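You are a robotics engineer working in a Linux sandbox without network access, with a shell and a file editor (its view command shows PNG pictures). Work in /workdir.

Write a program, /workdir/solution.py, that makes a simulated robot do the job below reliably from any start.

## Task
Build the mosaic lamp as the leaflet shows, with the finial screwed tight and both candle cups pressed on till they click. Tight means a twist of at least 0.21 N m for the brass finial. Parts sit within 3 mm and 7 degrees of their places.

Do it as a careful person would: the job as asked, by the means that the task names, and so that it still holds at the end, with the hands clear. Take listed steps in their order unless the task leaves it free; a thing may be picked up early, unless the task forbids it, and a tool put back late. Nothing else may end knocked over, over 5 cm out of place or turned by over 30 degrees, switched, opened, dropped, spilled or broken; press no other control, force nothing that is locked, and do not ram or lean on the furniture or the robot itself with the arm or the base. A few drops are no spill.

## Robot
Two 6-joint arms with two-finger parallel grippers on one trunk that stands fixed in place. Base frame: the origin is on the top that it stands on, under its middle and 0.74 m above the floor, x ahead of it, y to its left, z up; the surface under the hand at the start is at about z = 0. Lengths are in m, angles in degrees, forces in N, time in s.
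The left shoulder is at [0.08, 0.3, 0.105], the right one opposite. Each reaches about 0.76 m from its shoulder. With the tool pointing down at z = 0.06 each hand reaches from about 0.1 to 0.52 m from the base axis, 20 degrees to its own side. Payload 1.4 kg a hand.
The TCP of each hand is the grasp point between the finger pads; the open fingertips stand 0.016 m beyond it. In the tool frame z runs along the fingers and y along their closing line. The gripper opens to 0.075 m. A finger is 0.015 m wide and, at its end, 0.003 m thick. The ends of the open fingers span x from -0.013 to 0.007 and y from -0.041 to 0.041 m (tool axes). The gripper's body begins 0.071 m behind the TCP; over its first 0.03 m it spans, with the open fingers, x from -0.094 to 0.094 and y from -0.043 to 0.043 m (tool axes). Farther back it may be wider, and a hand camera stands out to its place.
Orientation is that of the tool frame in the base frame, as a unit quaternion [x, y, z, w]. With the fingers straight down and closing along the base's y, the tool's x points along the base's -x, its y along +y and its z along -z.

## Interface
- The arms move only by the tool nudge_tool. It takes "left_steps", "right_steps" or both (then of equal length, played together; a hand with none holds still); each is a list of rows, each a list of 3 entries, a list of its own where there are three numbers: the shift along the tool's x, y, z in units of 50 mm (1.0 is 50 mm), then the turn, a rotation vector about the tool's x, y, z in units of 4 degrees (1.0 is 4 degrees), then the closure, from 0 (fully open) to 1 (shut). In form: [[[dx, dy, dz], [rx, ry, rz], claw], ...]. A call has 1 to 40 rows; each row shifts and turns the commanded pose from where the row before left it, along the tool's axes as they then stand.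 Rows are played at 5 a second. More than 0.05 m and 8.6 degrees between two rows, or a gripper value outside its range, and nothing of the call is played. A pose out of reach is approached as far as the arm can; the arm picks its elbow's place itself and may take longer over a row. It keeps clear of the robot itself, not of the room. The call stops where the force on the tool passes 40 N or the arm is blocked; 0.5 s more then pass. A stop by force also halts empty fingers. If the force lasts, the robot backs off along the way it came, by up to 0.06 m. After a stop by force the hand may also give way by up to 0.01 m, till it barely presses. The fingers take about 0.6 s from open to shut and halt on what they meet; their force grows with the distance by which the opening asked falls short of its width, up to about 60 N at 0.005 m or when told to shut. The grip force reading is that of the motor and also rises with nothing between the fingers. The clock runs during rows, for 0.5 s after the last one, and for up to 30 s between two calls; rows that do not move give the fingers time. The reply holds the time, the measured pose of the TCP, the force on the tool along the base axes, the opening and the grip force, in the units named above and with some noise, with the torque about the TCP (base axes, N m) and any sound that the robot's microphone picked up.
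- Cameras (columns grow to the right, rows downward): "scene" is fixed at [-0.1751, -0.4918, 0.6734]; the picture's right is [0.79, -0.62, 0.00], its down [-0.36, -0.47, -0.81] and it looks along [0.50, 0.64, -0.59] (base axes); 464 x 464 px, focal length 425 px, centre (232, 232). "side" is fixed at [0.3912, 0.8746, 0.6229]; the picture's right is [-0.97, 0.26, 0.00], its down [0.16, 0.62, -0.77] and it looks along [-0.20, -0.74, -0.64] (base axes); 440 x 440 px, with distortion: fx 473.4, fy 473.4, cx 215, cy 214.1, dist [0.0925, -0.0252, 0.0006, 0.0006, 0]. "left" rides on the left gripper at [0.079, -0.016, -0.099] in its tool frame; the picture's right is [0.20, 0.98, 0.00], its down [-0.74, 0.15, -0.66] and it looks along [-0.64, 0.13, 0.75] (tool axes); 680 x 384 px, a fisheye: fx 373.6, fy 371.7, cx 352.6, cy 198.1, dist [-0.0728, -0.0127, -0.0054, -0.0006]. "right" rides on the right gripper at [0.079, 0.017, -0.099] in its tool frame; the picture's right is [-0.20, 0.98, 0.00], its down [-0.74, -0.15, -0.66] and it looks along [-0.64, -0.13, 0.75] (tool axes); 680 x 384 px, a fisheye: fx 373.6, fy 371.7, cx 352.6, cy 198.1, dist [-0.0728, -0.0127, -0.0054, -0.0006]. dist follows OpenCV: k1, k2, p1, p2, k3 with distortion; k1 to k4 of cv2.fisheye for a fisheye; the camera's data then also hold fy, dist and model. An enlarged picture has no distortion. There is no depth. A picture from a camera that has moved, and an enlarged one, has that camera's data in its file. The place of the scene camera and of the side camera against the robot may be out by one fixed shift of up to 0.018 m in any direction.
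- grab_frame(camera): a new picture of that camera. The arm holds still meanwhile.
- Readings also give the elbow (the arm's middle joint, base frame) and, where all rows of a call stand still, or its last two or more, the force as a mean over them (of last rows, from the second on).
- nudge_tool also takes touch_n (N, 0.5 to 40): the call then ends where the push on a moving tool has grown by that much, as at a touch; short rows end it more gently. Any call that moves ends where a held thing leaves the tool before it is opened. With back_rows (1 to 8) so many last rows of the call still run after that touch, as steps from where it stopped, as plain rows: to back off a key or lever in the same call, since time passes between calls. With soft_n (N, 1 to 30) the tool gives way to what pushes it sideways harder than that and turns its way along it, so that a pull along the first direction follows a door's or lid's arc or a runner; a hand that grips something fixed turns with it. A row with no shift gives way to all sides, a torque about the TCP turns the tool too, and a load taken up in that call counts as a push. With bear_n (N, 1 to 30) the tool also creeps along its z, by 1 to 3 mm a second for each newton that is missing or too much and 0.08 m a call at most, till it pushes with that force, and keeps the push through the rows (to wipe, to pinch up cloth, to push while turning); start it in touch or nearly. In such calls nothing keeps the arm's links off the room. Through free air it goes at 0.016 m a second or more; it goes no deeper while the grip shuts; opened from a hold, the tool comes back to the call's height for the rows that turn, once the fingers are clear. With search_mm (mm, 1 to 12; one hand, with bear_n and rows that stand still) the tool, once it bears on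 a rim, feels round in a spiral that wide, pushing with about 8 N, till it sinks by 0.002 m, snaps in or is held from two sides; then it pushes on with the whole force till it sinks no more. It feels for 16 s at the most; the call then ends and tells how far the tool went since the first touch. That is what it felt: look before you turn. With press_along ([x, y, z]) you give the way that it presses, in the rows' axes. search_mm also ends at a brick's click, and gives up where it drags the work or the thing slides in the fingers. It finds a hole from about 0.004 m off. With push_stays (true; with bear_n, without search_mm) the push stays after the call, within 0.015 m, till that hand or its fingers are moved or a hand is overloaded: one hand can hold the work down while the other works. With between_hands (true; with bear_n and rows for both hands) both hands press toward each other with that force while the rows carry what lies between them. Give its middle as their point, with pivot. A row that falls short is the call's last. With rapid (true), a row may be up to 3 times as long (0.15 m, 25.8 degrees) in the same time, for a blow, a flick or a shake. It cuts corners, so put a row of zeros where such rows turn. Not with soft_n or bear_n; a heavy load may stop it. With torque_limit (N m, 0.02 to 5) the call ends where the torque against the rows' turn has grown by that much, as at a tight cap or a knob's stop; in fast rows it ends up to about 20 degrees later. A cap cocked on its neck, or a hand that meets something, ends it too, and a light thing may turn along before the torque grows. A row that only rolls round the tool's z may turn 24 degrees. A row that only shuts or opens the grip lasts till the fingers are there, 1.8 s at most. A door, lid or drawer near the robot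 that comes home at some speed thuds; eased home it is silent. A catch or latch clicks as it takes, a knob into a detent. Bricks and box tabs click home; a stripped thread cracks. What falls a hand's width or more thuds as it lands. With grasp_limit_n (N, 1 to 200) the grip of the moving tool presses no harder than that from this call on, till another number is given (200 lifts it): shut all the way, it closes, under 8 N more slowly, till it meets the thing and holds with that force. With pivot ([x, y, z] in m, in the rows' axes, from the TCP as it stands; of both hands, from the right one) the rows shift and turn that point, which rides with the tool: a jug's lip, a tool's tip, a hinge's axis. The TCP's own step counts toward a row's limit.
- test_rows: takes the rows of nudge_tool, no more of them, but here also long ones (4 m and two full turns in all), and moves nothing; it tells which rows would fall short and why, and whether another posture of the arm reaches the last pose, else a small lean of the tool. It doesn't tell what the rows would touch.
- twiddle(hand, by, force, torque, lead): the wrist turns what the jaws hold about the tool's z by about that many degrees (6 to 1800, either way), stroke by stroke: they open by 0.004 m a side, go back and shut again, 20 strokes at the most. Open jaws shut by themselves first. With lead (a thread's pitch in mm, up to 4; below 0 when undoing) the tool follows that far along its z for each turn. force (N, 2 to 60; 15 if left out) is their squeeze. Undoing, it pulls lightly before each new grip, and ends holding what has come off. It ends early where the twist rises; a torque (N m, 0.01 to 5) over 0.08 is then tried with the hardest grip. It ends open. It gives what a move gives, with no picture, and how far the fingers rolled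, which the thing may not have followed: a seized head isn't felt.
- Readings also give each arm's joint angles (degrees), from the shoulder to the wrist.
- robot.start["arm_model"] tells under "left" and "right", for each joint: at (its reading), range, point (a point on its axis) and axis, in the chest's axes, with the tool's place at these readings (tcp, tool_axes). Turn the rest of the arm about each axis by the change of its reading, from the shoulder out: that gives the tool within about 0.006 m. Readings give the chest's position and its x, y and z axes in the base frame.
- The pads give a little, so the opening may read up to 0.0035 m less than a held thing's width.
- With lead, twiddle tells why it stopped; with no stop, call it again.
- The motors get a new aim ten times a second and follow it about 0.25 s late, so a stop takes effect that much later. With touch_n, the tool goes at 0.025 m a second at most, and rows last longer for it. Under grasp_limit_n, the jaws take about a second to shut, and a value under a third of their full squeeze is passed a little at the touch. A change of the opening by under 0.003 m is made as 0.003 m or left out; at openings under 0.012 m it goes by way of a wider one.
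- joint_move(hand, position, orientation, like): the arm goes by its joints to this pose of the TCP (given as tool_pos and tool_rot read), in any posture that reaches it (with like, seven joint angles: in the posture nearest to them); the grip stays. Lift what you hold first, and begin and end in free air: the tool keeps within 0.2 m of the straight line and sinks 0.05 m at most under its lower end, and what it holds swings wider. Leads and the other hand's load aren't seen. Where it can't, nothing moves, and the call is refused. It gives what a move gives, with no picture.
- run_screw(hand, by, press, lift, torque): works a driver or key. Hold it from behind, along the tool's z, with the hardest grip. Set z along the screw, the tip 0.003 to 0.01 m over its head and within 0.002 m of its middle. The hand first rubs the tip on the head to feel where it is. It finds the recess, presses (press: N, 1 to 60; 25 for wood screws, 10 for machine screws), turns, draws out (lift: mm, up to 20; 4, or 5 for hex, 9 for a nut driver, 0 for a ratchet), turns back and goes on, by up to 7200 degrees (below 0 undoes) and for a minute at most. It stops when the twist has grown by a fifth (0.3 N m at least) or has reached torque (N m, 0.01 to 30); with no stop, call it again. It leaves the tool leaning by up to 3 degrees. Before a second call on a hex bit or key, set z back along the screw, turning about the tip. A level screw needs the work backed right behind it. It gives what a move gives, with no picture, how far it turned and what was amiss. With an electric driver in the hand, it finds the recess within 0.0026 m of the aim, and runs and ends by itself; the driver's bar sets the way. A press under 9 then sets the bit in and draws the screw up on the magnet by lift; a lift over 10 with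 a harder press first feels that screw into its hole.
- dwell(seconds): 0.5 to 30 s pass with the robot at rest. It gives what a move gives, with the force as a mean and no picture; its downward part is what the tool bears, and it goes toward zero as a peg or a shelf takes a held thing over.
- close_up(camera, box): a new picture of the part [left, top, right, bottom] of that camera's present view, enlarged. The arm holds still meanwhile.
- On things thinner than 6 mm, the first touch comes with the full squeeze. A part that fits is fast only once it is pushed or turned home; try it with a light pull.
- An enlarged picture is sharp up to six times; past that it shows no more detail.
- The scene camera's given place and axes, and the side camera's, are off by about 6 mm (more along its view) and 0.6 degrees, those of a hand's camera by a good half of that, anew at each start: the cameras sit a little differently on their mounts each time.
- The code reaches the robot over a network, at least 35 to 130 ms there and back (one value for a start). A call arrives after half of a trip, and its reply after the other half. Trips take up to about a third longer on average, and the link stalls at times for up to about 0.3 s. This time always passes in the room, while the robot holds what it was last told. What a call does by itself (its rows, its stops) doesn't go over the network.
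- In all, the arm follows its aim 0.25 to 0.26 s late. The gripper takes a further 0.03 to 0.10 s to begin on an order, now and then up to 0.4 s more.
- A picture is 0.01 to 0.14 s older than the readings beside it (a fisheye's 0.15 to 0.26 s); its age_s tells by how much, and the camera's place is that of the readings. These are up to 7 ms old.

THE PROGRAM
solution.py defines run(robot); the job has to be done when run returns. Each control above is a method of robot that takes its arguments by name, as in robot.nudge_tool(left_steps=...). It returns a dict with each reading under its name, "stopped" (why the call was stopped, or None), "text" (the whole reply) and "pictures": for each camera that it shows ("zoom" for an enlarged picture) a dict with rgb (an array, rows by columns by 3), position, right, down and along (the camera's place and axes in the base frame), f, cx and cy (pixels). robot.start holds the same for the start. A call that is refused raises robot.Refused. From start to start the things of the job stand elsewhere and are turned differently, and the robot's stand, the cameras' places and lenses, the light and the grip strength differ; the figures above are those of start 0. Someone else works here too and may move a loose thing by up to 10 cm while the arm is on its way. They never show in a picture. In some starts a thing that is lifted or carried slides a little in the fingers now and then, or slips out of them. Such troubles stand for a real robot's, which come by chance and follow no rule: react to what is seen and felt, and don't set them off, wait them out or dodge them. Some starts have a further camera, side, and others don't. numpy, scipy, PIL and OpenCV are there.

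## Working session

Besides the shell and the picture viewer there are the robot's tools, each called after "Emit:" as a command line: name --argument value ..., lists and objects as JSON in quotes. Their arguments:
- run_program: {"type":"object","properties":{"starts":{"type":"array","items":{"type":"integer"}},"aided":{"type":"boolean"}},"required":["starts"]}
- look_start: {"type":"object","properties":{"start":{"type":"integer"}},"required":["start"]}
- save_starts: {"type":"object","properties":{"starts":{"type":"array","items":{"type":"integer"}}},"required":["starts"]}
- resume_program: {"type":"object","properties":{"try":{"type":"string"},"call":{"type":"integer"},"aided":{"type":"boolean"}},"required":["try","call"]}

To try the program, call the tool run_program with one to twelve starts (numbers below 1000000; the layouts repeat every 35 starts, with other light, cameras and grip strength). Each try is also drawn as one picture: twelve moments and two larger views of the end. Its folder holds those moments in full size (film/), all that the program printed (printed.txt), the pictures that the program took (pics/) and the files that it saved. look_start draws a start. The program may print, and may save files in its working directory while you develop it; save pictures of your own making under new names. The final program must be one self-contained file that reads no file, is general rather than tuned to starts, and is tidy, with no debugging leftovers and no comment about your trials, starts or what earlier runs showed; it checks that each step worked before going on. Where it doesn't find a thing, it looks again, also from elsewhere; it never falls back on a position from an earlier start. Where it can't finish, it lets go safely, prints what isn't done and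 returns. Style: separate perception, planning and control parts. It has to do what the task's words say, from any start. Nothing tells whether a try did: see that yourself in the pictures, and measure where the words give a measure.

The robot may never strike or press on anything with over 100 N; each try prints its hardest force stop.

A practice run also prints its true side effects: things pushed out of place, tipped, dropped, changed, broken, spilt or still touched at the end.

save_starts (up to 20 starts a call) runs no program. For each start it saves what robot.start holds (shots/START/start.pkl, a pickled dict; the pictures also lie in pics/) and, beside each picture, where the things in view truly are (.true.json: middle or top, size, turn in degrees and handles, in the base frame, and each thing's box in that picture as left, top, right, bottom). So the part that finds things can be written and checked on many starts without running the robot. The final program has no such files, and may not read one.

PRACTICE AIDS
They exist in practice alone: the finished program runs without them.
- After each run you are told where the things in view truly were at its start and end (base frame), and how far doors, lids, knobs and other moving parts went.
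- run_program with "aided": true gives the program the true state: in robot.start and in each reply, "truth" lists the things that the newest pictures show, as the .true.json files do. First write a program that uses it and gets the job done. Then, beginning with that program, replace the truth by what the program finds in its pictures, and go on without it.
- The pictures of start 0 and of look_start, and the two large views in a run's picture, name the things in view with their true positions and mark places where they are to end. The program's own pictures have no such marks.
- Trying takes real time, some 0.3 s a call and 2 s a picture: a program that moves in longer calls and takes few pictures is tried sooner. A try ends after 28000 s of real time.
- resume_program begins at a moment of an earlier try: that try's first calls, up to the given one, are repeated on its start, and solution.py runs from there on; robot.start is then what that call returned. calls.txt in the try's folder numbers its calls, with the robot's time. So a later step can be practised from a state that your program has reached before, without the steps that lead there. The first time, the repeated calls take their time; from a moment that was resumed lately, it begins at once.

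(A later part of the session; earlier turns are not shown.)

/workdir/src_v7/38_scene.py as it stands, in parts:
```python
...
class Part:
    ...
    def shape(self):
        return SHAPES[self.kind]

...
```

Emit:
run_program --starts '[4025,4027,4029,4037,4042,4048,4051,4052,4054,4055,4058,4059]'

```text
start 4025: the program ran to its end; ended at 1030 s after 531 calls; force stops 0; side effects: none; picture: runs/029_start4025/film.png
truly, at the start (base frame, m): brass bell middle [0.381, 0.508, 0.02], turned -87.0 degrees; blue eye bead middle [0.235, 0.42, 0.021], turned -87.0 degrees; brass collar middle [0.389, 0.348, 0.01], turned -87.0 degrees; two-armed bracket middle [0.321, 0.413, 0.016], turned -91.0 degrees; red bead middle [0.231, 0.505, 0.016], turned -87.0 degrees; votive candle middle [0.308, -0.03, 0.02], turned -90.0 degrees; mosaic shade middle [0.39, -0.03, 0.039], turned -90.0 degrees; votive candle middle [0.312, -0.099, 0.02], turned 174.0 degrees; mosaic shade middle [0.39, -0.14, 0.039], turned -90.0 degrees; brass finial middle [0.24, 0.34, 0.024], turned 93.0 degrees; candle cup middle [0.228, -0.03, 0.018], turned 90.0 degrees; candle cup middle [0.228, -0.14, 0.018], turned 90.0 degrees; orange napkin middle [0.369, -0.317, 0.018], its own corners [[0.377, -0.298, 0.001], [0.471, -0.343, 0.001], [0.281, -0.307, 0.04], [0.233, -0.303, 0.001]], 22% lying open; lamp foot middle [0.335, 0.18, 0.08], turned -90.0 degrees; green stem tray middle [0.31, 0.429, 0.007], turned -87.0 degrees; lamp leaflet middle [0.575, 0.172, 0.133], turned -94.0 degrees
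truly, at the end (base frame, m): brass bell middle [0.335, 0.18, 0.046], turned 94.0 degrees; blue eye bead middle [0.335, 0.181, 0.079], turned 94.0 degrees; brass collar middle [0.335, 0.179, 0.102], turned -117.0 degrees; two-armed bracket middle [0.335, 0.18, 0.12], turned 90.0 degrees; red bead middle [0.335, 0.179, 0.136], turned 159.0 degrees; votive candle middle [0.335, 0.26, 0.153], turned -89.0 degrees; mosaic shade middle [0.335, 0.1, 0.175], turned -119.0 degrees; votive candle middle [0.335, 0.1, 0.153], turned -155.0 degrees; mosaic shade middle [0.336, 0.259, 0.175], turned -49.0 degrees; brass finial middle [0.335, 0.18, 0.167], turned -5.0 degrees; candle cup middle [0.336, 0.26, 0.133], turned 91.0 degrees; candle cup middle [0.334, 0.1, 0.133], turned 89.0 degrees; green stem tray middle [0.31, 0.429, 0.007], turned -87.0 degrees; orange napkin middle [0.369, -0.317, 0.018], its own corners [[0.377, -0.298, 0.001], [0.471, -0.343, 0.001], [0.281, -0.307, 0.04], [0.233, -0.303, 0.001]], 22% lying open; lamp foot middle [0.335, 0.18, 0.08], turned -90.0 degrees; yellow t-shirt middle [0.385, 0.684, 0.035], its own corners (two of the hem, then the upper outer ends) [[0.406, 0.594, 0.014], [0.419, 0.679, 0.002], [0.457, 0.754, 0.001], [0.295, 0.645, 0.004]], the middle of its top edge [0.344, 0.77, 0.004], 22% lying open
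The lamp is built.

start 4027: the program ran to its end; ended at 1012 s after 532 calls; force stops 0; side effects: none; picture: runs/029_start4027/film.png
truly, at the start (base frame, m): brass bell middle [0.385, 0.52, 0.02], turned -90.0 degrees; blue eye bead middle [0.235, 0.44, 0.021], turned -90.0 degrees; brass collar middle [0.385, 0.36, 0.01], turned -90.0 degrees; two-armed bracket middle [0.31, 0.445, 0.016], turned -90.0 degrees; red bead middle [0.235, 0.525, 0.016], turned -90.0 degrees; votive candle middle [0.292, -0.032, 0.02], turned -87.0 degrees; mosaic shade middle [0.374, -0.029, 0.039], turned -87.0 degrees; votive candle middle [0.305, -0.102, 0.02], turned -107.0 degrees; mosaic shade middle [0.379, -0.138, 0.039], turned -87.0 degrees; brass finial middle [0.235, 0.36, 0.024], turned 90.0 degrees; candle cup middle [0.212, -0.036, 0.018], turned 93.0 degrees; candle cup middle [0.217, -0.146, 0.018], turned 93.0 degrees; orange napkin middle [0.369, -0.317, 0.018], its own corners [[0.377, -0.298, 0.001], [0.471, -0.343, 0.001], [0.281, -0.307, 0.04], [0.233, -0.303, 0.001]], 22% lying open; lamp foot middle [0.335, 0.18, 0.08], turned -90.0 degrees; lamp leaflet middle [0.555, 0.158, 0.133], turned -89.0 degrees; green stem tray middle [0.31, 0.445, 0.007], turned -90.0 degrees
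truly, at the end (base frame, m): brass bell middle [0.335, 0.179, 0.046], turned 91.0 degrees; blue eye bead middle [0.336, 0.18, 0.079], turned 90.0 degrees; brass collar middle [0.335, 0.18, 0.102], turned -121.0 degrees; two-armed bracket middle [0.335, 0.18, 0.12], turned 90.0 degrees; red bead middle [0.334, 0.18, 0.136], turned 170.0 degrees; votive candle middle [0.334, 0.101, 0.153], turned -106.0 degrees; mosaic shade middle [0.334, 0.101, 0.175], turned -96.0 degrees; votive candle middle [0.334, 0.26, 0.153], turned -76.0 degrees; mosaic shade middle [0.336, 0.26, 0.175], turned -46.0 degrees; brass finial middle [0.335, 0.18, 0.167], turned -20.0 degrees; candle cup middle [0.335, 0.26, 0.133], turned 82.0 degrees; candle cup middle [0.334, 0.1, 0.133], turned 93.0 degrees; green stem tray middle [0.31, 0.445, 0.007], turned -90.0 degrees; orange napkin middle [0.369, -0.317, 0.018], its own corners [[0.377, -0.298, 0.001], [0.471, -0.343, 0.001], [0.281, -0.307, 0.04], [0.233, -0.303, 0.001]], 22% lying open; lamp foot middle [0.335, 0.18, 0.08], turned -90.0 degrees; yellow t-shirt middle [0.385, 0.684, 0.035], its own corners (two of the hem, then the upper outer ends) [[0.406, 0.594, 0.014], [0.419, 0.679, 0.002], [0.457, 0.754, 0.001], [0.295, 0.645, 0.004]], the middle of its top edge [0.344, 0.77, 0.004], 22% lying open
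The lamp is built.

start 4029: the program ran to its end; ended at 1041 s after 582 calls; force stops 0; side effects: none; picture: runs/029_start4029/film.png
truly, at the start (base frame, m): brass bell middle [0.335, 0.27, 0.02], turned -90.0 degrees; blue eye bead middle [0.185, 0.19, 0.021], turned -90.0 degrees; brass collar middle [0.335, 0.11, 0.01], turned -90.0 degrees; two-armed bracket middle [0.26, 0.195, 0.016], turned -90.0 degrees; red bead middle [0.185, 0.275, 0.016], turned -90.0 degrees; votive candle middle [0.253, -0.302, 0.02], turned 31.0 degrees; mosaic shade middle [0.329, -0.284, 0.039], turned -91.0 degrees; votive candle middle [0.245, -0.392, 0.02], turned -91.0 degrees; mosaic shade middle [0.327, -0.394, 0.039], turned -91.0 degrees; brass finial middle [0.185, 0.11, 0.024], turned 90.0 degrees; candle cup middle [0.167, -0.28, 0.018], turned 89.0 degrees; candle cup middle [0.165, -0.39, 0.018], turned 89.0 degrees; yellow t-shirt middle [0.335, 0.434, 0.035], its own corners (two of the hem, then the upper outer ends) [[0.356, 0.344, 0.014], [0.369, 0.429, 0.002], [0.407, 0.504, 0.001], [0.245, 0.395, 0.004]], the middle of its top edge [0.294, 0.52, 0.004], 22% lying open; green shade tray middle [0.248, -0.337, 0.007], turned -91.0 degrees; green stem tray middle [0.26, 0.195, 0.007], turned -90.0 degrees; lamp leaflet middle [0.51, -0.085, 0.133], turned -93.0 degrees
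truly, at the end (base frame, m): brass bell middle [0.285, -0.071, 0.046], turned -168.0 degrees; blue eye bead middle [0.284, -0.07, 0.079], turned 10.0 degrees; brass collar middle [0.285, -0.069, 0.102], turned -100.0 degrees; two-armed bracket middle [0.285, -0.07, 0.12], turned -90.0 degrees; red bead middle [0.285, -0.07, 0.136], turned -119.0 degrees; votive candle middle [0.284, -0.15, 0.153], turned 23.0 degrees; mosaic shade middle [0.283, 0.01, 0.175], turned -50.0 degrees; votive candle middle [0.283, 0.01, 0.153], turned -30.0 degrees; mosaic shade middle [0.285, -0.149, 0.175], turned -74.0 degrees; brass finial middle [0.285, -0.07, 0.167], turned 49.0 degrees; candle cup middle [0.285, -0.15, 0.134], turned 64.0 degrees; candle cup middle [0.284, 0.01, 0.133], turned -119.0 degrees; yellow t-shirt middle [0.335, 0.434, 0.035], its own corners (two of the hem, then the upper outer ends) [[0.356, 0.344, 0.014], [0.369, 0.429, 0.002], [0.407, 0.504, 0.001], [0.245, 0.395, 0.004]], the middle of its top edge [0.294, 0.52, 0.004], 22% lying open; green shade tray middle [0.248, -0.337, 0.007], turned -91.0 degrees; orange napkin middle [0.319, -0.567, 0.018], its own corners [[0.327, -0.548, 0.001], [0.421, -0.593, 0.001], [0.231, -0.557, 0.04], [0.183, -0.553, 0.001]], 22% lying open; green stem tray middle [0.26, 0.195, 0.007], turned -90.0 degrees
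The lamp is built.

start 4037: the program ran to its end; ended at 1093 s after 614 calls; force stops 0; side effects: none; picture: runs/029_start4037/film.png
truly, at the start (base frame, m): brass bell middle [0.335, 0.27, 0.02], turned -90.0 degrees; blue eye bead middle [0.185, 0.19, 0.021], turned -90.0 degrees; brass collar middle [0.335, 0.11, 0.01], turned -90.0 degrees; two-armed bracket middle [0.26, 0.195, 0.016], turned -90.0 degrees; red bead middle [0.185, 0.275, 0.016], turned -90.0 degrees; votive candle middle [0.245, -0.315, 0.02], turned 88.0 degrees; mosaic shade middle [0.34, -0.28, 0.039], turned -90.0 degrees; votive candle middle [0.258, -0.39, 0.02], turned -90.0 degrees; mosaic shade middle [0.34, -0.39, 0.039], turned -90.0 degrees; brass finial middle [0.185, 0.11, 0.024], turned 90.0 degrees; candle cup middle [0.178, -0.28, 0.018], turned 90.0 degrees; candle cup middle [0.178, -0.39, 0.018], turned 90.0 degrees; yellow t-shirt middle [0.335, 0.434, 0.035], its own corners (two of the hem, then the upper outer ends) [[0.356, 0.344, 0.014], [0.369, 0.429, 0.002], [0.407, 0.504, 0.001], [0.245, 0.395, 0.004]], the middle of its top edge [0.294, 0.52, 0.004], 22% lying open; green shade tray middle [0.26, -0.335, 0.007], turned -90.0 degrees; green stem tray middle [0.26, 0.195, 0.007], turned -90.0 degrees; lamp leaflet middle [0.532, -0.075, 0.133], turned -88.0 degrees
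truly, at the end (base frame, m): brass bell middle [0.284, -0.069, 0.046], turned 1.0 degrees; blue eye bead middle [0.285, -0.069, 0.079], turned 121.0 degrees; brass collar middle [0.285, -0.07, 0.102], turned -99.0 degrees; two-armed bracket middle [0.285, -0.07, 0.12], turned -90.0 degrees; red bead middle [0.284, -0.07, 0.136], turned -170.0 degrees; votive candle middle [0.284, -0.149, 0.153], turned 170.0 degrees; mosaic shade middle [0.283, 0.01, 0.175], turned -59.0 degrees; votive candle middle [0.283, 0.01, 0.153], turned -29.0 degrees; mosaic shade middle [0.284, -0.15, 0.175], turned -8.0 degrees; brass finial middle [0.285, -0.07, 0.167], turned 46.0 degrees; candle cup middle [0.285, -0.15, 0.133], turned -69.0 degrees; candle cup middle [0.284, 0.01, 0.133], turned -118.0 degrees; yellow t-shirt middle [0.335, 0.434, 0.035], its own corners (two of the hem, then the upper outer ends) [[0.356, 0.344, 0.014], [0.369, 0.429, 0.002], [0.407, 0.504, 0.001], [0.245, 0.395, 0.004]], the middle of its top edge [0.294, 0.52, 0.004], 22% lying open; green shade tray middle [0.26, -0.335, 0.007], turned -90.0 degrees; orange napkin middle [0.319, -0.567, 0.018], its own corners [[0.327, -0.548, 0.001], [0.421, -0.593, 0.001], [0.231, -0.557, 0.04], [0.183, -0.553, 0.001]], 22% lying open; green stem tray middle [0.26, 0.195, 0.007], turned -90.0 degrees
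Attempt 1 at the bell failed: the bell is not where it was.
The lamp is built.

start 4042: the program ran to its end; ended at 1042 s after 578 calls; force stops 0; side effects: none; picture: runs/029_start4042/film.png
truly, at the start (base frame, m): brass bell middle [0.335, 0.27, 0.02], turned -90.0 degrees; blue eye bead middle [0.185, 0.19, 0.021], turned -90.0 degrees; brass collar middle [0.335, 0.11, 0.01], turned -90.0 degrees; two-armed bracket middle [0.26, 0.195, 0.016], turned -90.0 degrees; red bead middle [0.185, 0.275, 0.016], turned -90.0 degrees; votive candle middle [0.255, -0.297, 0.02], turned -7.0 degrees; mosaic shade middle [0.349, -0.288, 0.039], turned -92.0 degrees; votive candle middle [0.263, -0.395, 0.02], turned -92.0 degrees; mosaic shade middle [0.345, -0.398, 0.039], turned -92.0 degrees; brass finial middle [0.185, 0.11, 0.024], turned 90.0 degrees; candle cup middle [0.187, -0.282, 0.018], turned 88.0 degrees; candle cup middle [0.183, -0.392, 0.018], turned 88.0 degrees; yellow t-shirt middle [0.335, 0.434, 0.035], its own corners (two of the hem, then the upper outer ends) [[0.356, 0.344, 0.014], [0.369, 0.429, 0.002], [0.407, 0.504, 0.001], [0.245, 0.395, 0.004]], the middle of its top edge [0.294, 0.52, 0.004], 22% lying open; green shade tray middle [0.267, -0.34, 0.007], turned -92.0 degrees; green stem tray middle [0.26, 0.195, 0.007], turned -90.0 degrees; lamp leaflet middle [0.531, -0.068, 0.133], turned -94.0 degrees
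truly, at the end (base frame, m): brass bell middle [0.284, -0.071, 0.046], turned 170.0 degrees; blue eye bead middle [0.285, -0.069, 0.079], turned 120.0 degrees; brass collar middle [0.285, -0.071, 0.102], turned -73.0 degrees; two-armed bracket middle [0.285, -0.07, 0.12], turned -90.0 degrees; red bead middle [0.286, -0.07, 0.136], turned -119.0 degrees; votive candle middle [0.285, -0.15, 0.153], turned -26.0 degrees; mosaic shade middle [0.283, 0.01, 0.175], turned -52.0 degrees; votive candle middle [0.284, 0.01, 0.153], turned -22.0 degrees; mosaic shade middle [0.284, -0.15, 0.175], turned -11.0 degrees; candle cup middle [0.285, -0.15, 0.133], turned 66.0 degrees; candle cup middle [0.285, 0.01, 0.133], turned -121.0 degrees; green shade tray middle [0.267, -0.34, 0.007], turned -92.0 degrees; yellow t-shirt middle [0.335, 0.434, 0.035], its own corners (two of the hem, then the upper outer ends) [[0.356, 0.344, 0.014], [0.369, 0.429, 0.002], [0.407, 0.504, 0.001], [0.245, 0.395, 0.004]], the middle of its top edge [0.294, 0.52, 0.004], 22% lying open; orange napkin middle [0.319, -0.567, 0.018], its own corners [[0.327, -0.548, 0.001], [0.421, -0.593, 0.001], [0.231, -0.557, 0.04], [0.183, -0.553, 0.001]], 22% lying open; green stem tray middle [0.26, 0.195, 0.007], turned -90.0 degrees; lamp foot middle [0.285, -0.07, 0.08], turned -90.0 degrees
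Attempt 1 at the bracket failed: the bracket is not where it was.
The lamp is built.

start 4048: the program ran to its end; ended at 1069 s after 624 calls; force stops 0; side effects: none; picture: runs/029_start4048/film.png
truly, at the start (base frame, m): brass bell middle [0.335, 0.27, 0.02], turned -90.0 degrees; blue eye bead middle [0.185, 0.19, 0.021], turned -90.0 degrees; brass collar middle [0.335, 0.11, 0.01], turned -90.0 degrees; two-armed bracket middle [0.26, 0.195, 0.016], turned -90.0 degrees; red bead middle [0.185, 0.275, 0.016], turned -90.0 degrees; votive candle middle [0.258, -0.275, 0.02], turned -94.0 degrees; mosaic shade middle [0.34, -0.281, 0.039], turned -94.0 degrees; votive candle middle [0.249, -0.385, 0.02], turned -94.0 degrees; mosaic shade middle [0.331, -0.391, 0.039], turned -94.0 degrees; brass finial middle [0.185, 0.11, 0.024], turned 90.0 degrees; candle cup middle [0.178, -0.269, 0.018], turned 86.0 degrees; candle cup middle [0.17, -0.379, 0.018], turned 86.0 degrees; yellow t-shirt middle [0.335, 0.434, 0.035], its own corners (two of the hem, then the upper outer ends) [[0.356, 0.344, 0.014], [0.369, 0.429, 0.002], [0.407, 0.504, 0.001], [0.245, 0.395, 0.004]], the middle of its top edge [0.294, 0.52, 0.004], 22% lying open; green shade tray middle [0.256, -0.33, 0.007], turned -94.0 degrees; green stem tray middle [0.26, 0.195, 0.007], turned -90.0 degrees; lamp leaflet middle [0.536, -0.071, 0.133], turned -91.0 degrees
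truly, at the end (base frame, m): brass bell middle [0.284, -0.07, 0.046], turned -169.0 degrees; blue eye bead middle [0.286, -0.07, 0.079], turned -130.0 degrees; brass collar middle [0.286, -0.07, 0.102], turned -100.0 degrees; two-armed bracket middle [0.285, -0.07, 0.12], turned -89.0 degrees; red bead middle [0.285, -0.07, 0.136], turned 61.0 degrees; votive candle middle [0.285, -0.15, 0.153], turned -53.0 degrees; mosaic shade middle [0.282, 0.009, 0.175], turned -63.0 degrees; votive candle middle [0.283, 0.009, 0.153], turned -33.0 degrees; mosaic shade middle [0.285, -0.15, 0.175], turned -73.0 degrees; brass finial middle [0.285, -0.07, 0.167], turned 41.0 degrees; candle cup middle [0.286, -0.15, 0.133], turned -46.0 degrees; candle cup middle [0.284, 0.01, 0.133], turned -133.0 degrees; yellow t-shirt middle [0.335, 0.434, 0.035], its own corners (two of the hem, then the upper outer ends) [[0.356, 0.344, 0.014], [0.369, 0.429, 0.002], [0.407, 0.504, 0.001], [0.245, 0.395, 0.004]], the middle of its top edge [0.294, 0.52, 0.004], 22% lying open; green shade tray middle [0.256, -0.33, 0.007], turned -94.0 degrees; orange napkin middle [0.319, -0.567, 0.018], its own corners [[0.327, -0.548, 0.001], [0.421, -0.593, 0.001], [0.231, -0.557, 0.04], [0.183, -0.553, 0.001]], 22% lying open; green stem tray middle [0.26, 0.195, 0.007], turned -90.0 degrees
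Attempt 1 at the cup failed: the part slipped out of the fingers.
The lamp is built.

start 4051: the program ran to its end; ended at 1057 s after 590 calls; force stops 0; side effects: none; picture: runs/029_start4051/film.png
truly, at the start (base frame, m): brass bell middle [0.335, 0.27, 0.02], turned -90.0 degrees; blue eye bead middle [0.185, 0.19, 0.021], turned -90.0 degrees; brass collar middle [0.335, 0.11, 0.01], turned -90.0 degrees; two-armed bracket middle [0.261, 0.218, 0.016], turned -86.0 degrees; red bead middle [0.185, 0.275, 0.016], turned -90.0 degrees; votive candle middle [0.265, -0.307, 0.02], turned -94.0 degrees; mosaic shade middle [0.329, -0.272, 0.039], turned -89.0 degrees; votive candle middle [0.262, -0.387, 0.02], turned -122.0 degrees; mosaic shade middle [0.331, -0.382, 0.039], turned -89.0 degrees; brass finial middle [0.185, 0.11, 0.024], turned 90.0 degrees; candle cup middle [0.167, -0.275, 0.018], turned 91.0 degrees; candle cup middle [0.169, -0.385, 0.018], turned 91.0 degrees; yellow t-shirt middle [0.335, 0.434, 0.035], its own corners (two of the hem, then the upper outer ends) [[0.356, 0.344, 0.014], [0.369, 0.429, 0.002], [0.407, 0.504, 0.001], [0.245, 0.395, 0.004]], the middle of its top edge [0.294, 0.52, 0.004], 22% lying open; green shade tray middle [0.25, -0.328, 0.007], turned -89.0 degrees; green stem tray middle [0.26, 0.195, 0.007], turned -90.0 degrees; lamp leaflet middle [0.504, -0.055, 0.133], turned -91.0 degrees
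truly, at the end (base frame, m): brass bell middle [0.284, -0.069, 0.046], turned -179.0 degrees; blue eye bead middle [0.284, -0.07, 0.079], turned -99.0 degrees; brass collar middle [0.284, -0.07, 0.102], turned -109.0 degrees; two-armed bracket middle [0.285, -0.07, 0.12], turned -89.0 degrees; red bead middle [0.285, -0.071, 0.136], turned 50.0 degrees; votive candle middle [0.286, -0.15, 0.153], turned -102.0 degrees; mosaic shade middle [0.283, 0.01, 0.175], turned -57.0 degrees; votive candle middle [0.283, 0.009, 0.153], turned -60.0 degrees; mosaic shade middle [0.285, -0.15, 0.175], turned -6.0 degrees; brass finial middle [0.285, -0.07, 0.167], turned 49.0 degrees; candle cup middle [0.286, -0.15, 0.133], turned -77.0 degrees; candle cup middle [0.284, 0.01, 0.133], turned -117.0 degrees; yellow t-shirt middle [0.335, 0.434, 0.035], its own corners (two of the hem, then the upper outer ends) [[0.356, 0.344, 0.014], [0.369, 0.429, 0.002], [0.407, 0.504, 0.001], [0.245, 0.395, 0.004]], the middle of its top edge [0.294, 0.52, 0.004], 22% lying open; green shade tray middle [0.25, -0.328, 0.007], turned -89.0 degrees; orange napkin middle [0.319, -0.567, 0.018], its own corners [[0.327, -0.548, 0.001], [0.421, -0.593, 0.001], [0.231, -0.557, 0.04], [0.183, -0.553, 0.001]], 22% lying open; green stem tray middle [0.26, 0.195, 0.007], turned -90.0 degrees
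Attempt 1 at the finial failed: the finial is not where it was.
The lamp is built.

start 4052: the program ran to its end; ended at 1130 s after 630 calls; force stops 0; side effects: none; picture: runs/029_start4052/film.png
truly, at the start (base frame, m): brass bell middle [0.335, 0.27, 0.02], turned -90.0 degrees; blue eye bead middle [0.185, 0.19, 0.021], turned -90.0 degrees; brass collar middle [0.335, 0.11, 0.01], turned -90.0 degrees; two-armed bracket middle [0.26, 0.195, 0.016], turned -90.0 degrees; red bead middle [0.185, 0.275, 0.016], turned -90.0 degrees; votive candle middle [0.243, -0.287, 0.02], turned -147.0 degrees; mosaic shade middle [0.341, -0.275, 0.039], turned -95.0 degrees; votive candle middle [0.244, -0.349, 0.02], turned -165.0 degrees; mosaic shade middle [0.33, -0.384, 0.039], turned -95.0 degrees; brass finial middle [0.185, 0.11, 0.024], turned 90.0 degrees; candle cup middle [0.18, -0.259, 0.018], turned 85.0 degrees; candle cup middle [0.169, -0.369, 0.018], turned 85.0 degrees; yellow t-shirt middle [0.335, 0.434, 0.035], its own corners (two of the hem, then the upper outer ends) [[0.356, 0.344, 0.014], [0.369, 0.429, 0.002], [0.407, 0.504, 0.001], [0.245, 0.395, 0.004]], the middle of its top edge [0.294, 0.52, 0.004], 22% lying open; green shade tray middle [0.256, -0.322, 0.007], turned -95.0 degrees; green stem tray middle [0.26, 0.195, 0.007], turned -90.0 degrees; lamp leaflet middle [0.53, -0.064, 0.133], turned -86.0 degrees
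truly, at the end (base frame, m): brass bell middle [0.284, -0.07, 0.046], turned -169.0 degrees; blue eye bead middle [0.285, -0.069, 0.079], turned -130.0 degrees; brass collar middle [0.285, -0.07, 0.102], turned -79.0 degrees; two-armed bracket middle [0.285, -0.07, 0.12], turned -90.0 degrees; red bead middle [0.285, -0.071, 0.136], turned -72.0 degrees; votive candle middle [0.284, 0.01, 0.153], turned -126.0 degrees; mosaic shade middle [0.284, 0.01, 0.175], turned -65.0 degrees; votive candle middle [0.284, -0.15, 0.153], turned -84.0 degrees; mosaic shade middle [0.283, -0.151, 0.175], turned -64.0 degrees; brass finial middle [0.285, -0.07, 0.167], turned 53.0 degrees; candle cup middle [0.285, 0.01, 0.133], turned 100.0 degrees; candle cup middle [0.285, -0.15, 0.133], turned 74.0 degrees; green shade tray middle [0.256, -0.322, 0.007], turned -95.0 degrees; yellow t-shirt middle [0.335, 0.434, 0.035], its own corners (two of the hem, then the upper outer ends) [[0.356, 0.344, 0.014], [0.369, 0.429, 0.002], [0.407, 0.504, 0.001], [0.245, 0.395, 0.004]], the middle of its top edge [0.294, 0.52, 0.004], 22% lying open; orange napkin middle [0.319, -0.567, 0.018], its own corners [[0.327, -0.548, 0.001], [0.421, -0.593, 0.001], [0.231, -0.557, 0.04], [0.183, -0.553, 0.001]], 22% lying open; green stem tray middle [0.26, 0.195, 0.007], turned -90.0 degrees
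Attempt 1 at the red bead failed: the red bead is not where it was.
The lamp is built.

start 4054: the program ran to its end; ended at 1039 s after 631 calls; force stops 0; side effects: none; picture: runs/029_start4054/film.png
truly, at the start (base frame, m): brass bell middle [0.335, 0.27, 0.02], turned -90.0 degrees; blue eye bead middle [0.185, 0.19, 0.021], turned -90.0 degrees; brass collar middle [0.335, 0.11, 0.01], turned -90.0 degrees; two-armed bracket middle [0.26, 0.195, 0.016], turned -90.0 degrees; red bead middle [0.185, 0.275, 0.016], turned -90.0 degrees; votive candle middle [0.239, -0.278, 0.02], turned 90.0 degrees; mosaic shade middle [0.334, -0.282, 0.039], turned -93.0 degrees; votive candle middle [0.247, -0.388, 0.02], turned -93.0 degrees; mosaic shade middle [0.329, -0.392, 0.039], turned -93.0 degrees; brass finial middle [0.185, 0.11, 0.024], turned 90.0 degrees; candle cup middle [0.172, -0.274, 0.018], turned 87.0 degrees; candle cup middle [0.167, -0.384, 0.018], turned 87.0 degrees; yellow t-shirt middle [0.335, 0.434, 0.035], its own corners (two of the hem, then the upper outer ends) [[0.356, 0.344, 0.014], [0.369, 0.429, 0.002], [0.407, 0.504, 0.001], [0.245, 0.395, 0.004]], the middle of its top edge [0.294, 0.52, 0.004], 22% lying open; green shade tray middle [0.251, -0.333, 0.007], turned -93.0 degrees; green stem tray middle [0.26, 0.195, 0.007], turned -90.0 degrees; lamp leaflet middle [0.543, -0.125, 0.133], turned -89.0 degrees
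truly, at the end (base frame, m): brass bell middle [0.284, -0.07, 0.046], turned -169.0 degrees; blue eye bead middle [0.285, -0.07, 0.079], turned 120.0 degrees; brass collar middle [0.286, -0.07, 0.102], turned -100.0 degrees; two-armed bracket middle [0.285, -0.07, 0.12], turned -90.0 degrees; votive candle middle [0.284, -0.149, 0.153], turned 142.0 degrees; mosaic shade middle [0.283, 0.01, 0.175], turned -61.0 degrees; votive candle middle [0.284, 0.01, 0.153], turned -42.0 degrees; mosaic shade middle [0.284, -0.15, 0.175], turned -72.0 degrees; brass finial middle [0.285, -0.07, 0.167], turned 36.0 degrees; candle cup middle [0.285, -0.15, 0.133], turned 127.0 degrees; candle cup middle [0.285, 0.01, 0.133], turned -141.0 degrees; yellow t-shirt middle [0.335, 0.434, 0.035], its own corners (two of the hem, then the upper outer ends) [[0.356, 0.344, 0.014], [0.369, 0.429, 0.002], [0.407, 0.504, 0.001], [0.245, 0.395, 0.004]], the middle of its top edge [0.294, 0.52, 0.004], 22% lying open; green shade tray middle [0.251, -0.333, 0.007], turned -93.0 degrees; orange napkin middle [0.319, -0.567, 0.018], its own corners [[0.327, -0.548, 0.001], [0.421, -0.593, 0.001], [0.231, -0.557, 0.04], [0.183, -0.553, 0.001]], 22% lying open; green stem tray middle [0.26, 0.195, 0.007], turned -90.0 degrees; lamp foot middle [0.285, -0.07, 0.08], turned -90.0 degrees
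The lamp is built.

start 4055: the program ran to its end; ended at 995 s after 573 calls; force stops 0; side effects: none; picture: runs/029_start4055/film.png
truly, at the start (base frame, m): brass bell middle [0.335, 0.27, 0.02], turned -90.0 degrees; blue eye bead middle [0.185, 0.19, 0.021], turned -90.0 degrees; brass collar middle [0.335, 0.11, 0.01], turned -90.0 degrees; two-armed bracket middle [0.26, 0.195, 0.016], turned -90.0 degrees; red bead middle [0.185, 0.275, 0.016], turned -90.0 degrees; votive candle middle [0.26, -0.281, 0.02], turned 153.0 degrees; mosaic shade middle [0.327, -0.278, 0.039], turned -87.0 degrees; votive candle middle [0.251, -0.392, 0.02], turned -87.0 degrees; mosaic shade middle [0.333, -0.388, 0.039], turned -87.0 degrees; brass finial middle [0.185, 0.11, 0.024], turned 90.0 degrees; candle cup middle [0.166, -0.286, 0.018], turned 93.0 degrees; candle cup middle [0.171, -0.396, 0.018], turned 93.0 degrees; yellow t-shirt middle [0.335, 0.434, 0.035], its own corners (two of the hem, then the upper outer ends) [[0.356, 0.344, 0.014], [0.369, 0.429, 0.002], [0.407, 0.504, 0.001], [0.245, 0.395, 0.004]], the middle of its top edge [0.294, 0.52, 0.004], 22% lying open; green shade tray middle [0.25, -0.337, 0.007], turned -87.0 degrees; green stem tray middle [0.26, 0.195, 0.007], turned -90.0 degrees; lamp foot middle [0.285, -0.07, 0.08], turned -90.0 degrees
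truly, at the end (base frame, m): brass bell middle [0.284, -0.07, 0.046], turned -169.0 degrees; blue eye bead middle [0.286, -0.07, 0.079], turned -130.0 degrees; brass collar middle [0.285, -0.071, 0.102], turned -79.0 degrees; two-armed bracket middle [0.285, -0.07, 0.12], turned -90.0 degrees; red bead middle [0.286, -0.07, 0.136], turned -120.0 degrees; votive candle middle [0.284, -0.15, 0.153], turned 174.0 degrees; mosaic shade middle [0.284, 0.01, 0.175], turned -57.0 degrees; votive candle middle [0.284, 0.01, 0.153], turned -27.0 degrees; mosaic shade middle [0.284, -0.149, 0.175], turned -6.0 degrees; brass finial middle [0.285, -0.07, 0.167], turned 48.0 degrees; candle cup middle [0.285, -0.15, 0.133], turned -16.0 degrees; candle cup middle [0.285, 0.01, 0.133], turned -106.0 degrees; green shade tray middle [0.25, -0.337, 0.007], turned -87.0 degrees; yellow t-shirt middle [0.335, 0.434, 0.035], its own corners (two of the hem, then the upper outer ends) [[0.356, 0.344, 0.014], [0.369, 0.429, 0.002], [0.407, 0.504, 0.001], [0.245, 0.395, 0.004]], the middle of its top edge [0.294, 0.52, 0.004], 22% lying open; orange napkin middle [0.319, -0.567, 0.018], its own corners [[0.327, -0.548, 0.001], [0.421, -0.593, 0.001], [0.231, -0.557, 0.04], [0.183, -0.553, 0.001]], 22% lying open; green stem tray middle [0.26, 0.195, 0.007], turned -90.0 degrees
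The lamp is built.

start 4058: the program ran to its end; ended at 1126 s after 651 calls; force stops 0; side effects: none; picture: runs/029_start4058/film.png
truly, at the start (base frame, m): brass bell middle [0.335, 0.27, 0.02], turned -90.0 degrees; blue eye bead middle [0.185, 0.19, 0.021], turned -90.0 degrees; brass collar middle [0.335, 0.11, 0.01], turned -90.0 degrees; two-armed bracket middle [0.26, 0.195, 0.016], turned -90.0 degrees; red bead middle [0.185, 0.275, 0.016], turned -90.0 degrees; votive candle middle [0.248, -0.309, 0.02], turned -137.0 degrees; mosaic shade middle [0.333, -0.279, 0.039], turned -92.0 degrees; votive candle middle [0.246, -0.386, 0.02], turned -92.0 degrees; mosaic shade middle [0.328, -0.389, 0.039], turned -92.0 degrees; brass finial middle [0.185, 0.11, 0.024], turned 90.0 degrees; candle cup middle [0.171, -0.272, 0.018], turned 88.0 degrees; candle cup middle [0.166, -0.382, 0.018], turned 88.0 degrees; yellow t-shirt middle [0.335, 0.434, 0.035], its own corners (two of the hem, then the upper outer ends) [[0.356, 0.344, 0.014], [0.369, 0.429, 0.002], [0.407, 0.504, 0.001], [0.245, 0.395, 0.004]], the middle of its top edge [0.294, 0.52, 0.004], 22% lying open; green shade tray middle [0.25, -0.331, 0.007], turned -92.0 degrees; green stem tray middle [0.26, 0.195, 0.007], turned -90.0 degrees; lamp leaflet middle [0.513, -0.085, 0.133], turned -93.0 degrees
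truly, at the end (base frame, m): brass bell middle [0.284, -0.07, 0.046], turned -169.0 degrees; blue eye bead middle [0.284, -0.07, 0.079], turned 11.0 degrees; brass collar middle [0.285, -0.07, 0.102], turned -100.0 degrees; two-armed bracket middle [0.285, -0.07, 0.12], turned -90.0 degrees; red bead middle [0.284, -0.07, 0.136], turned 49.0 degrees; votive candle middle [0.285, -0.15, 0.153], turned -155.0 degrees; mosaic shade middle [0.283, 0.01, 0.175], turned -60.0 degrees; votive candle middle [0.283, 0.009, 0.153], turned -31.0 degrees; mosaic shade middle [0.285, -0.151, 0.175], turned -71.0 degrees; brass finial middle [0.285, -0.07, 0.167], turned 37.0 degrees; candle cup middle [0.285, -0.15, 0.133], turned -19.0 degrees; candle cup middle [0.284, 0.01, 0.133], turned -130.0 degrees; yellow t-shirt middle [0.335, 0.434, 0.035], its own corners (two of the hem, then the upper outer ends) [[0.356, 0.344, 0.014], [0.369, 0.429, 0.002], [0.407, 0.504, 0.001], [0.245, 0.395, 0.004]], the middle of its top edge [0.294, 0.52, 0.004], 22% lying open; green shade tray middle [0.25, -0.331, 0.007], turned -92.0 degrees; orange napkin middle [0.319, -0.567, 0.018], its own corners [[0.327, -0.548, 0.001], [0.421, -0.593, 0.001], [0.231, -0.557, 0.04], [0.183, -0.553, 0.001]], 22% lying open; green stem tray middle [0.26, 0.195, 0.007], turned -90.0 degrees
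Attempt 1 at the bell failed: the bell does not go down.
The lamp is built.

start 4059: the program ran to its end; ended at 1012 s after 572 calls; force stops 0; side effects: none; picture: runs/029_start4059/film.png
truly, at the start (base frame, m): brass bell middle [0.335, 0.27, 0.02], turned -90.0 degrees; blue eye bead middle [0.185, 0.19, 0.021], turned -90.0 degrees; brass collar middle [0.335, 0.11, 0.01], turned -90.0 degrees; two-armed bracket middle [0.26, 0.195, 0.016], turned -90.0 degrees; red bead middle [0.185, 0.275, 0.016], turned -90.0 degrees; votive candle middle [0.273, -0.288, 0.02], turned -104.0 degrees; mosaic shade middle [0.35, -0.259, 0.039], turned -92.0 degrees; votive candle middle [0.262, -0.353, 0.02], turned 79.0 degrees; mosaic shade middle [0.346, -0.368, 0.039], turned -92.0 degrees; brass finial middle [0.185, 0.11, 0.024], turned 90.0 degrees; candle cup middle [0.188, -0.252, 0.018], turned 88.0 degrees; candle cup middle [0.184, -0.362, 0.018], turned 88.0 degrees; yellow t-shirt middle [0.335, 0.434, 0.035], its own corners (two of the hem, then the upper outer ends) [[0.356, 0.344, 0.014], [0.369, 0.429, 0.002], [0.407, 0.504, 0.001], [0.245, 0.395, 0.004]], the middle of its top edge [0.294, 0.52, 0.004], 22% lying open; green shade tray middle [0.268, -0.31, 0.007], turned -92.0 degrees; green stem tray middle [0.26, 0.195, 0.007], turned -90.0 degrees; lamp foot middle [0.285, -0.07, 0.08], turned -90.0 degrees
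truly, at the end (base frame, m): brass bell middle [0.284, -0.07, 0.046], turned 171.0 degrees; blue eye bead middle [0.286, -0.07, 0.079], turned -130.0 degrees; brass collar middle [0.286, -0.071, 0.102], turned -100.0 degrees; two-armed bracket middle [0.285, -0.07, 0.12], turned -90.0 degrees; red bead middle [0.285, -0.07, 0.136], turned 60.0 degrees; votive candle middle [0.283, 0.01, 0.153], turned -74.0 degrees; mosaic shade middle [0.283, 0.009, 0.175], turned -72.0 degrees; votive candle middle [0.284, -0.15, 0.153], turned 90.0 degrees; mosaic shade middle [0.284, -0.15, 0.175], turned -10.0 degrees; brass finial middle [0.285, -0.07, 0.167], turned 38.0 degrees; candle cup middle [0.285, -0.15, 0.134], turned 178.0 degrees; candle cup middle [0.284, 0.01, 0.133], turned -170.0 degrees; yellow t-shirt middle [0.335, 0.434, 0.035], its own corners (two of the hem, then the upper outer ends) [[0.356, 0.344, 0.014], [0.369, 0.429, 0.002], [0.407, 0.504, 0.001], [0.245, 0.395, 0.004]], the middle of its top edge [0.294, 0.52, 0.004], 22% lying open; green shade tray middle [0.268, -0.31, 0.007], turned -92.0 degrees; orange napkin middle [0.319, -0.567, 0.018], its own corners [[0.327, -0.548, 0.001], [0.421, -0.593, 0.001], [0.231, -0.557, 0.04], [0.183, -0.553, 0.001]], 22% lying open; green stem tray middle [0.26, 0.195, 0.007], turned -90.0 degrees
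Attempt 1 at the cup failed: the cup is not where it was.
The lamp is built.
```

```bash
cd /workdir && md5sum solution.py && wc -l solution.py && ls runs | tail -15 && ls runs/029_start4042 runs/029_start4042/film runs/029_start4054 runs/029_start4054/film && ls runs/029_start4042/pics | tail -8 && ls runs/029_start4054/pics | tail -8
```

```text
18c98ea5ba4f14ca84c5c10c0efefffe  solution.py
2289 solution.py
027_start3034
027_start3042
028_start3025
029_start4025
029_start4027
029_start4029
029_start4037
029_start4042
029_start4048
029_start4051
029_start4052
029_start4054
029_start4055
029_start4058
029_start4059
runs/029_start4042:
calls.txt
film
film.png
pics
printed.txt
solution.py

runs/029_start4042/film:
00_0s.png
01_54s.png
02_93s.png
03_133s.png
04_190s.png
05_241s.png
06_340s.png
07_423s.png
08_591s.png
09_816s.png
10_905s.png
11_1042s.png

runs/029_start4054:
calls.txt
film
film.png
pics
printed.txt
solution.py

runs/029_start4054/film:
00_0s.png
01_53s.png
02_92s.png
03_128s.png
04_182s.png
05_260s.png
06_323s.png
07_450s.png
08_631s.png
09_819s.png
10_909s.png
11_1039s.png
605_zoom.json
605_zoom.png
616_right.json
616_right.png
617_zoom.json
617_zoom.png
629_zoom.json
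629_zoom.png
660_zoom.json
660_zoom.png
670_right.json
670_right.png
671_zoom.json
671_zoom.png
683_zoom.json
683_zoom.png
```

```bash
cd /workdir && for d in runs/029_start*; do echo "== $d"; cat $d/printed.txt | tail -6; done
```

```text
== runs/029_start4025
The lamp is built.
== runs/029_start4027
The lamp is built.
== runs/029_start4029
The lamp is built.
== runs/029_start4037
Attempt 1 at the bell failed: the bell is not where it was.
The lamp is built.
== runs/029_start4042
Attempt 1 at the bracket failed: the bracket is not where it was.
The lamp is built.
== runs/029_start4048
Attempt 1 at the cup failed: the part slipped out of the fingers.
The lamp is built.
== runs/029_start4051
Attempt 1 at the finial failed: the finial is not where it was.
The lamp is built.
== runs/029_start4052
Attempt 1 at the red bead failed: the red bead is not where it was.
The lamp is built.
== runs/029_start4054
The lamp is built.
== runs/029_start4055
The lamp is built.
== runs/029_start4058
Attempt 1 at the bell failed: the bell does not go down.
The lamp is built.
== runs/029_start4059
Attempt 1 at the cup failed: the cup is not where it was.
The lamp is built.
```

View /workdir/runs/029_start4042/film.png

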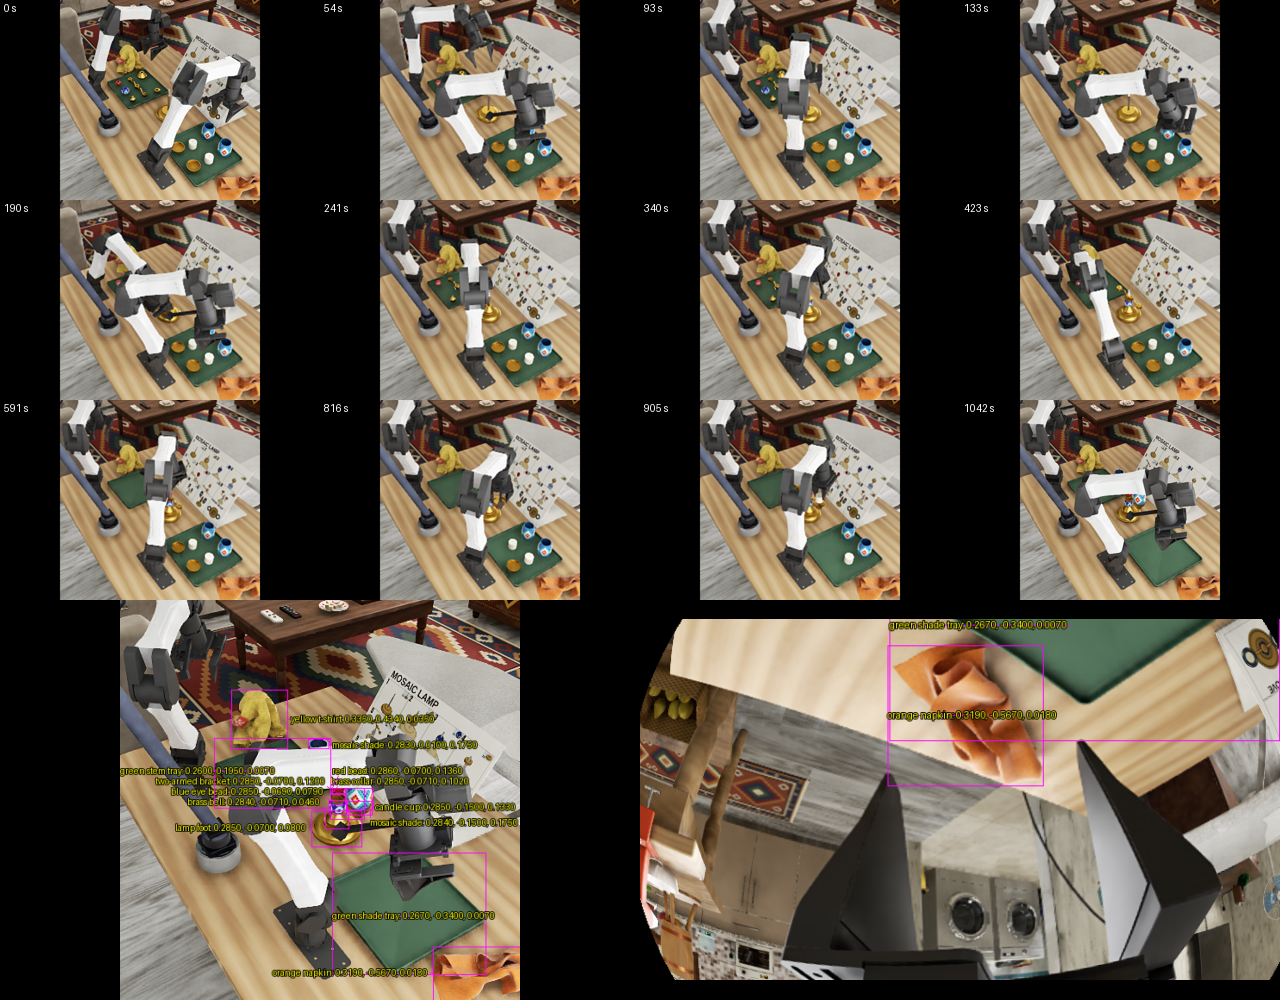

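View /workdir/runs/029_start4054/film.png

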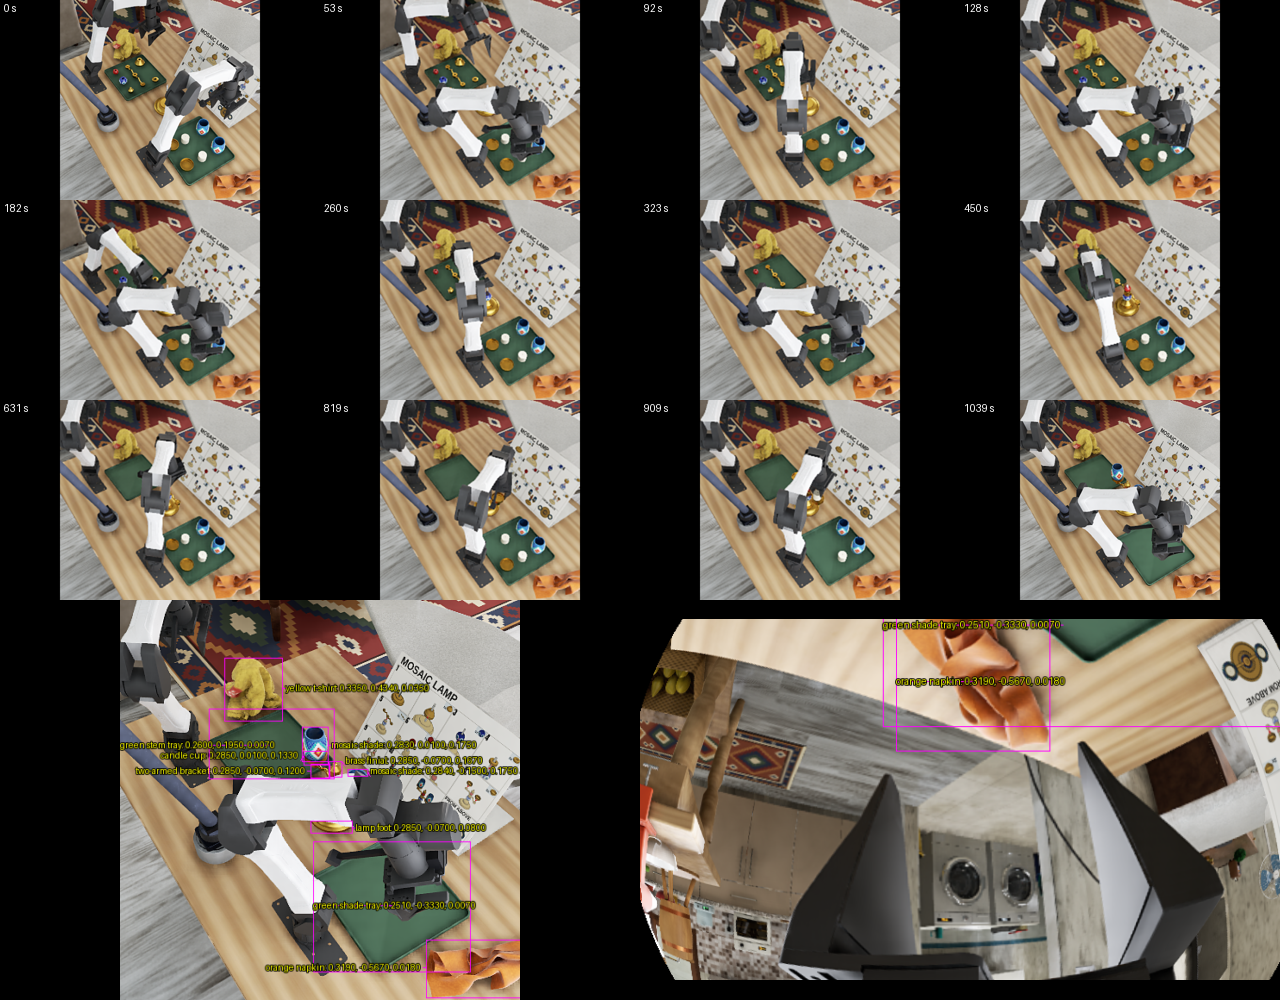

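```bash
cd /workdir && python3 - <<'E'
import glob, cv2, numpy as np
for s in (4042,4054):
    fs=sorted(glob.glob(f'runs/029_start{s}/pics/*.png'))
    fs=fs[-16:]
    tiles=[]
    for f in fs:
        im=cv2.imread(f); h,w=im.shape[:2]; k=min(400/w,280/h)
        im=cv2.resize(im,(int(w*k),int(h*k)))
        t=np.zeros((280,400,3),np.uint8); t[:im.shape[0],:im.shape[1]]=im
        cv2.putText(t,f.split('/')[-1],(4,16),0,0.55,(0,255,255),2)
        tiles.append(t)
    cv2.imwrite(f'dev/end_{s}.png',np.vstack([np.hstack(tiles[i:i+4]) for i in range(0,16,4)]))
E
```

```text
(no output)
```

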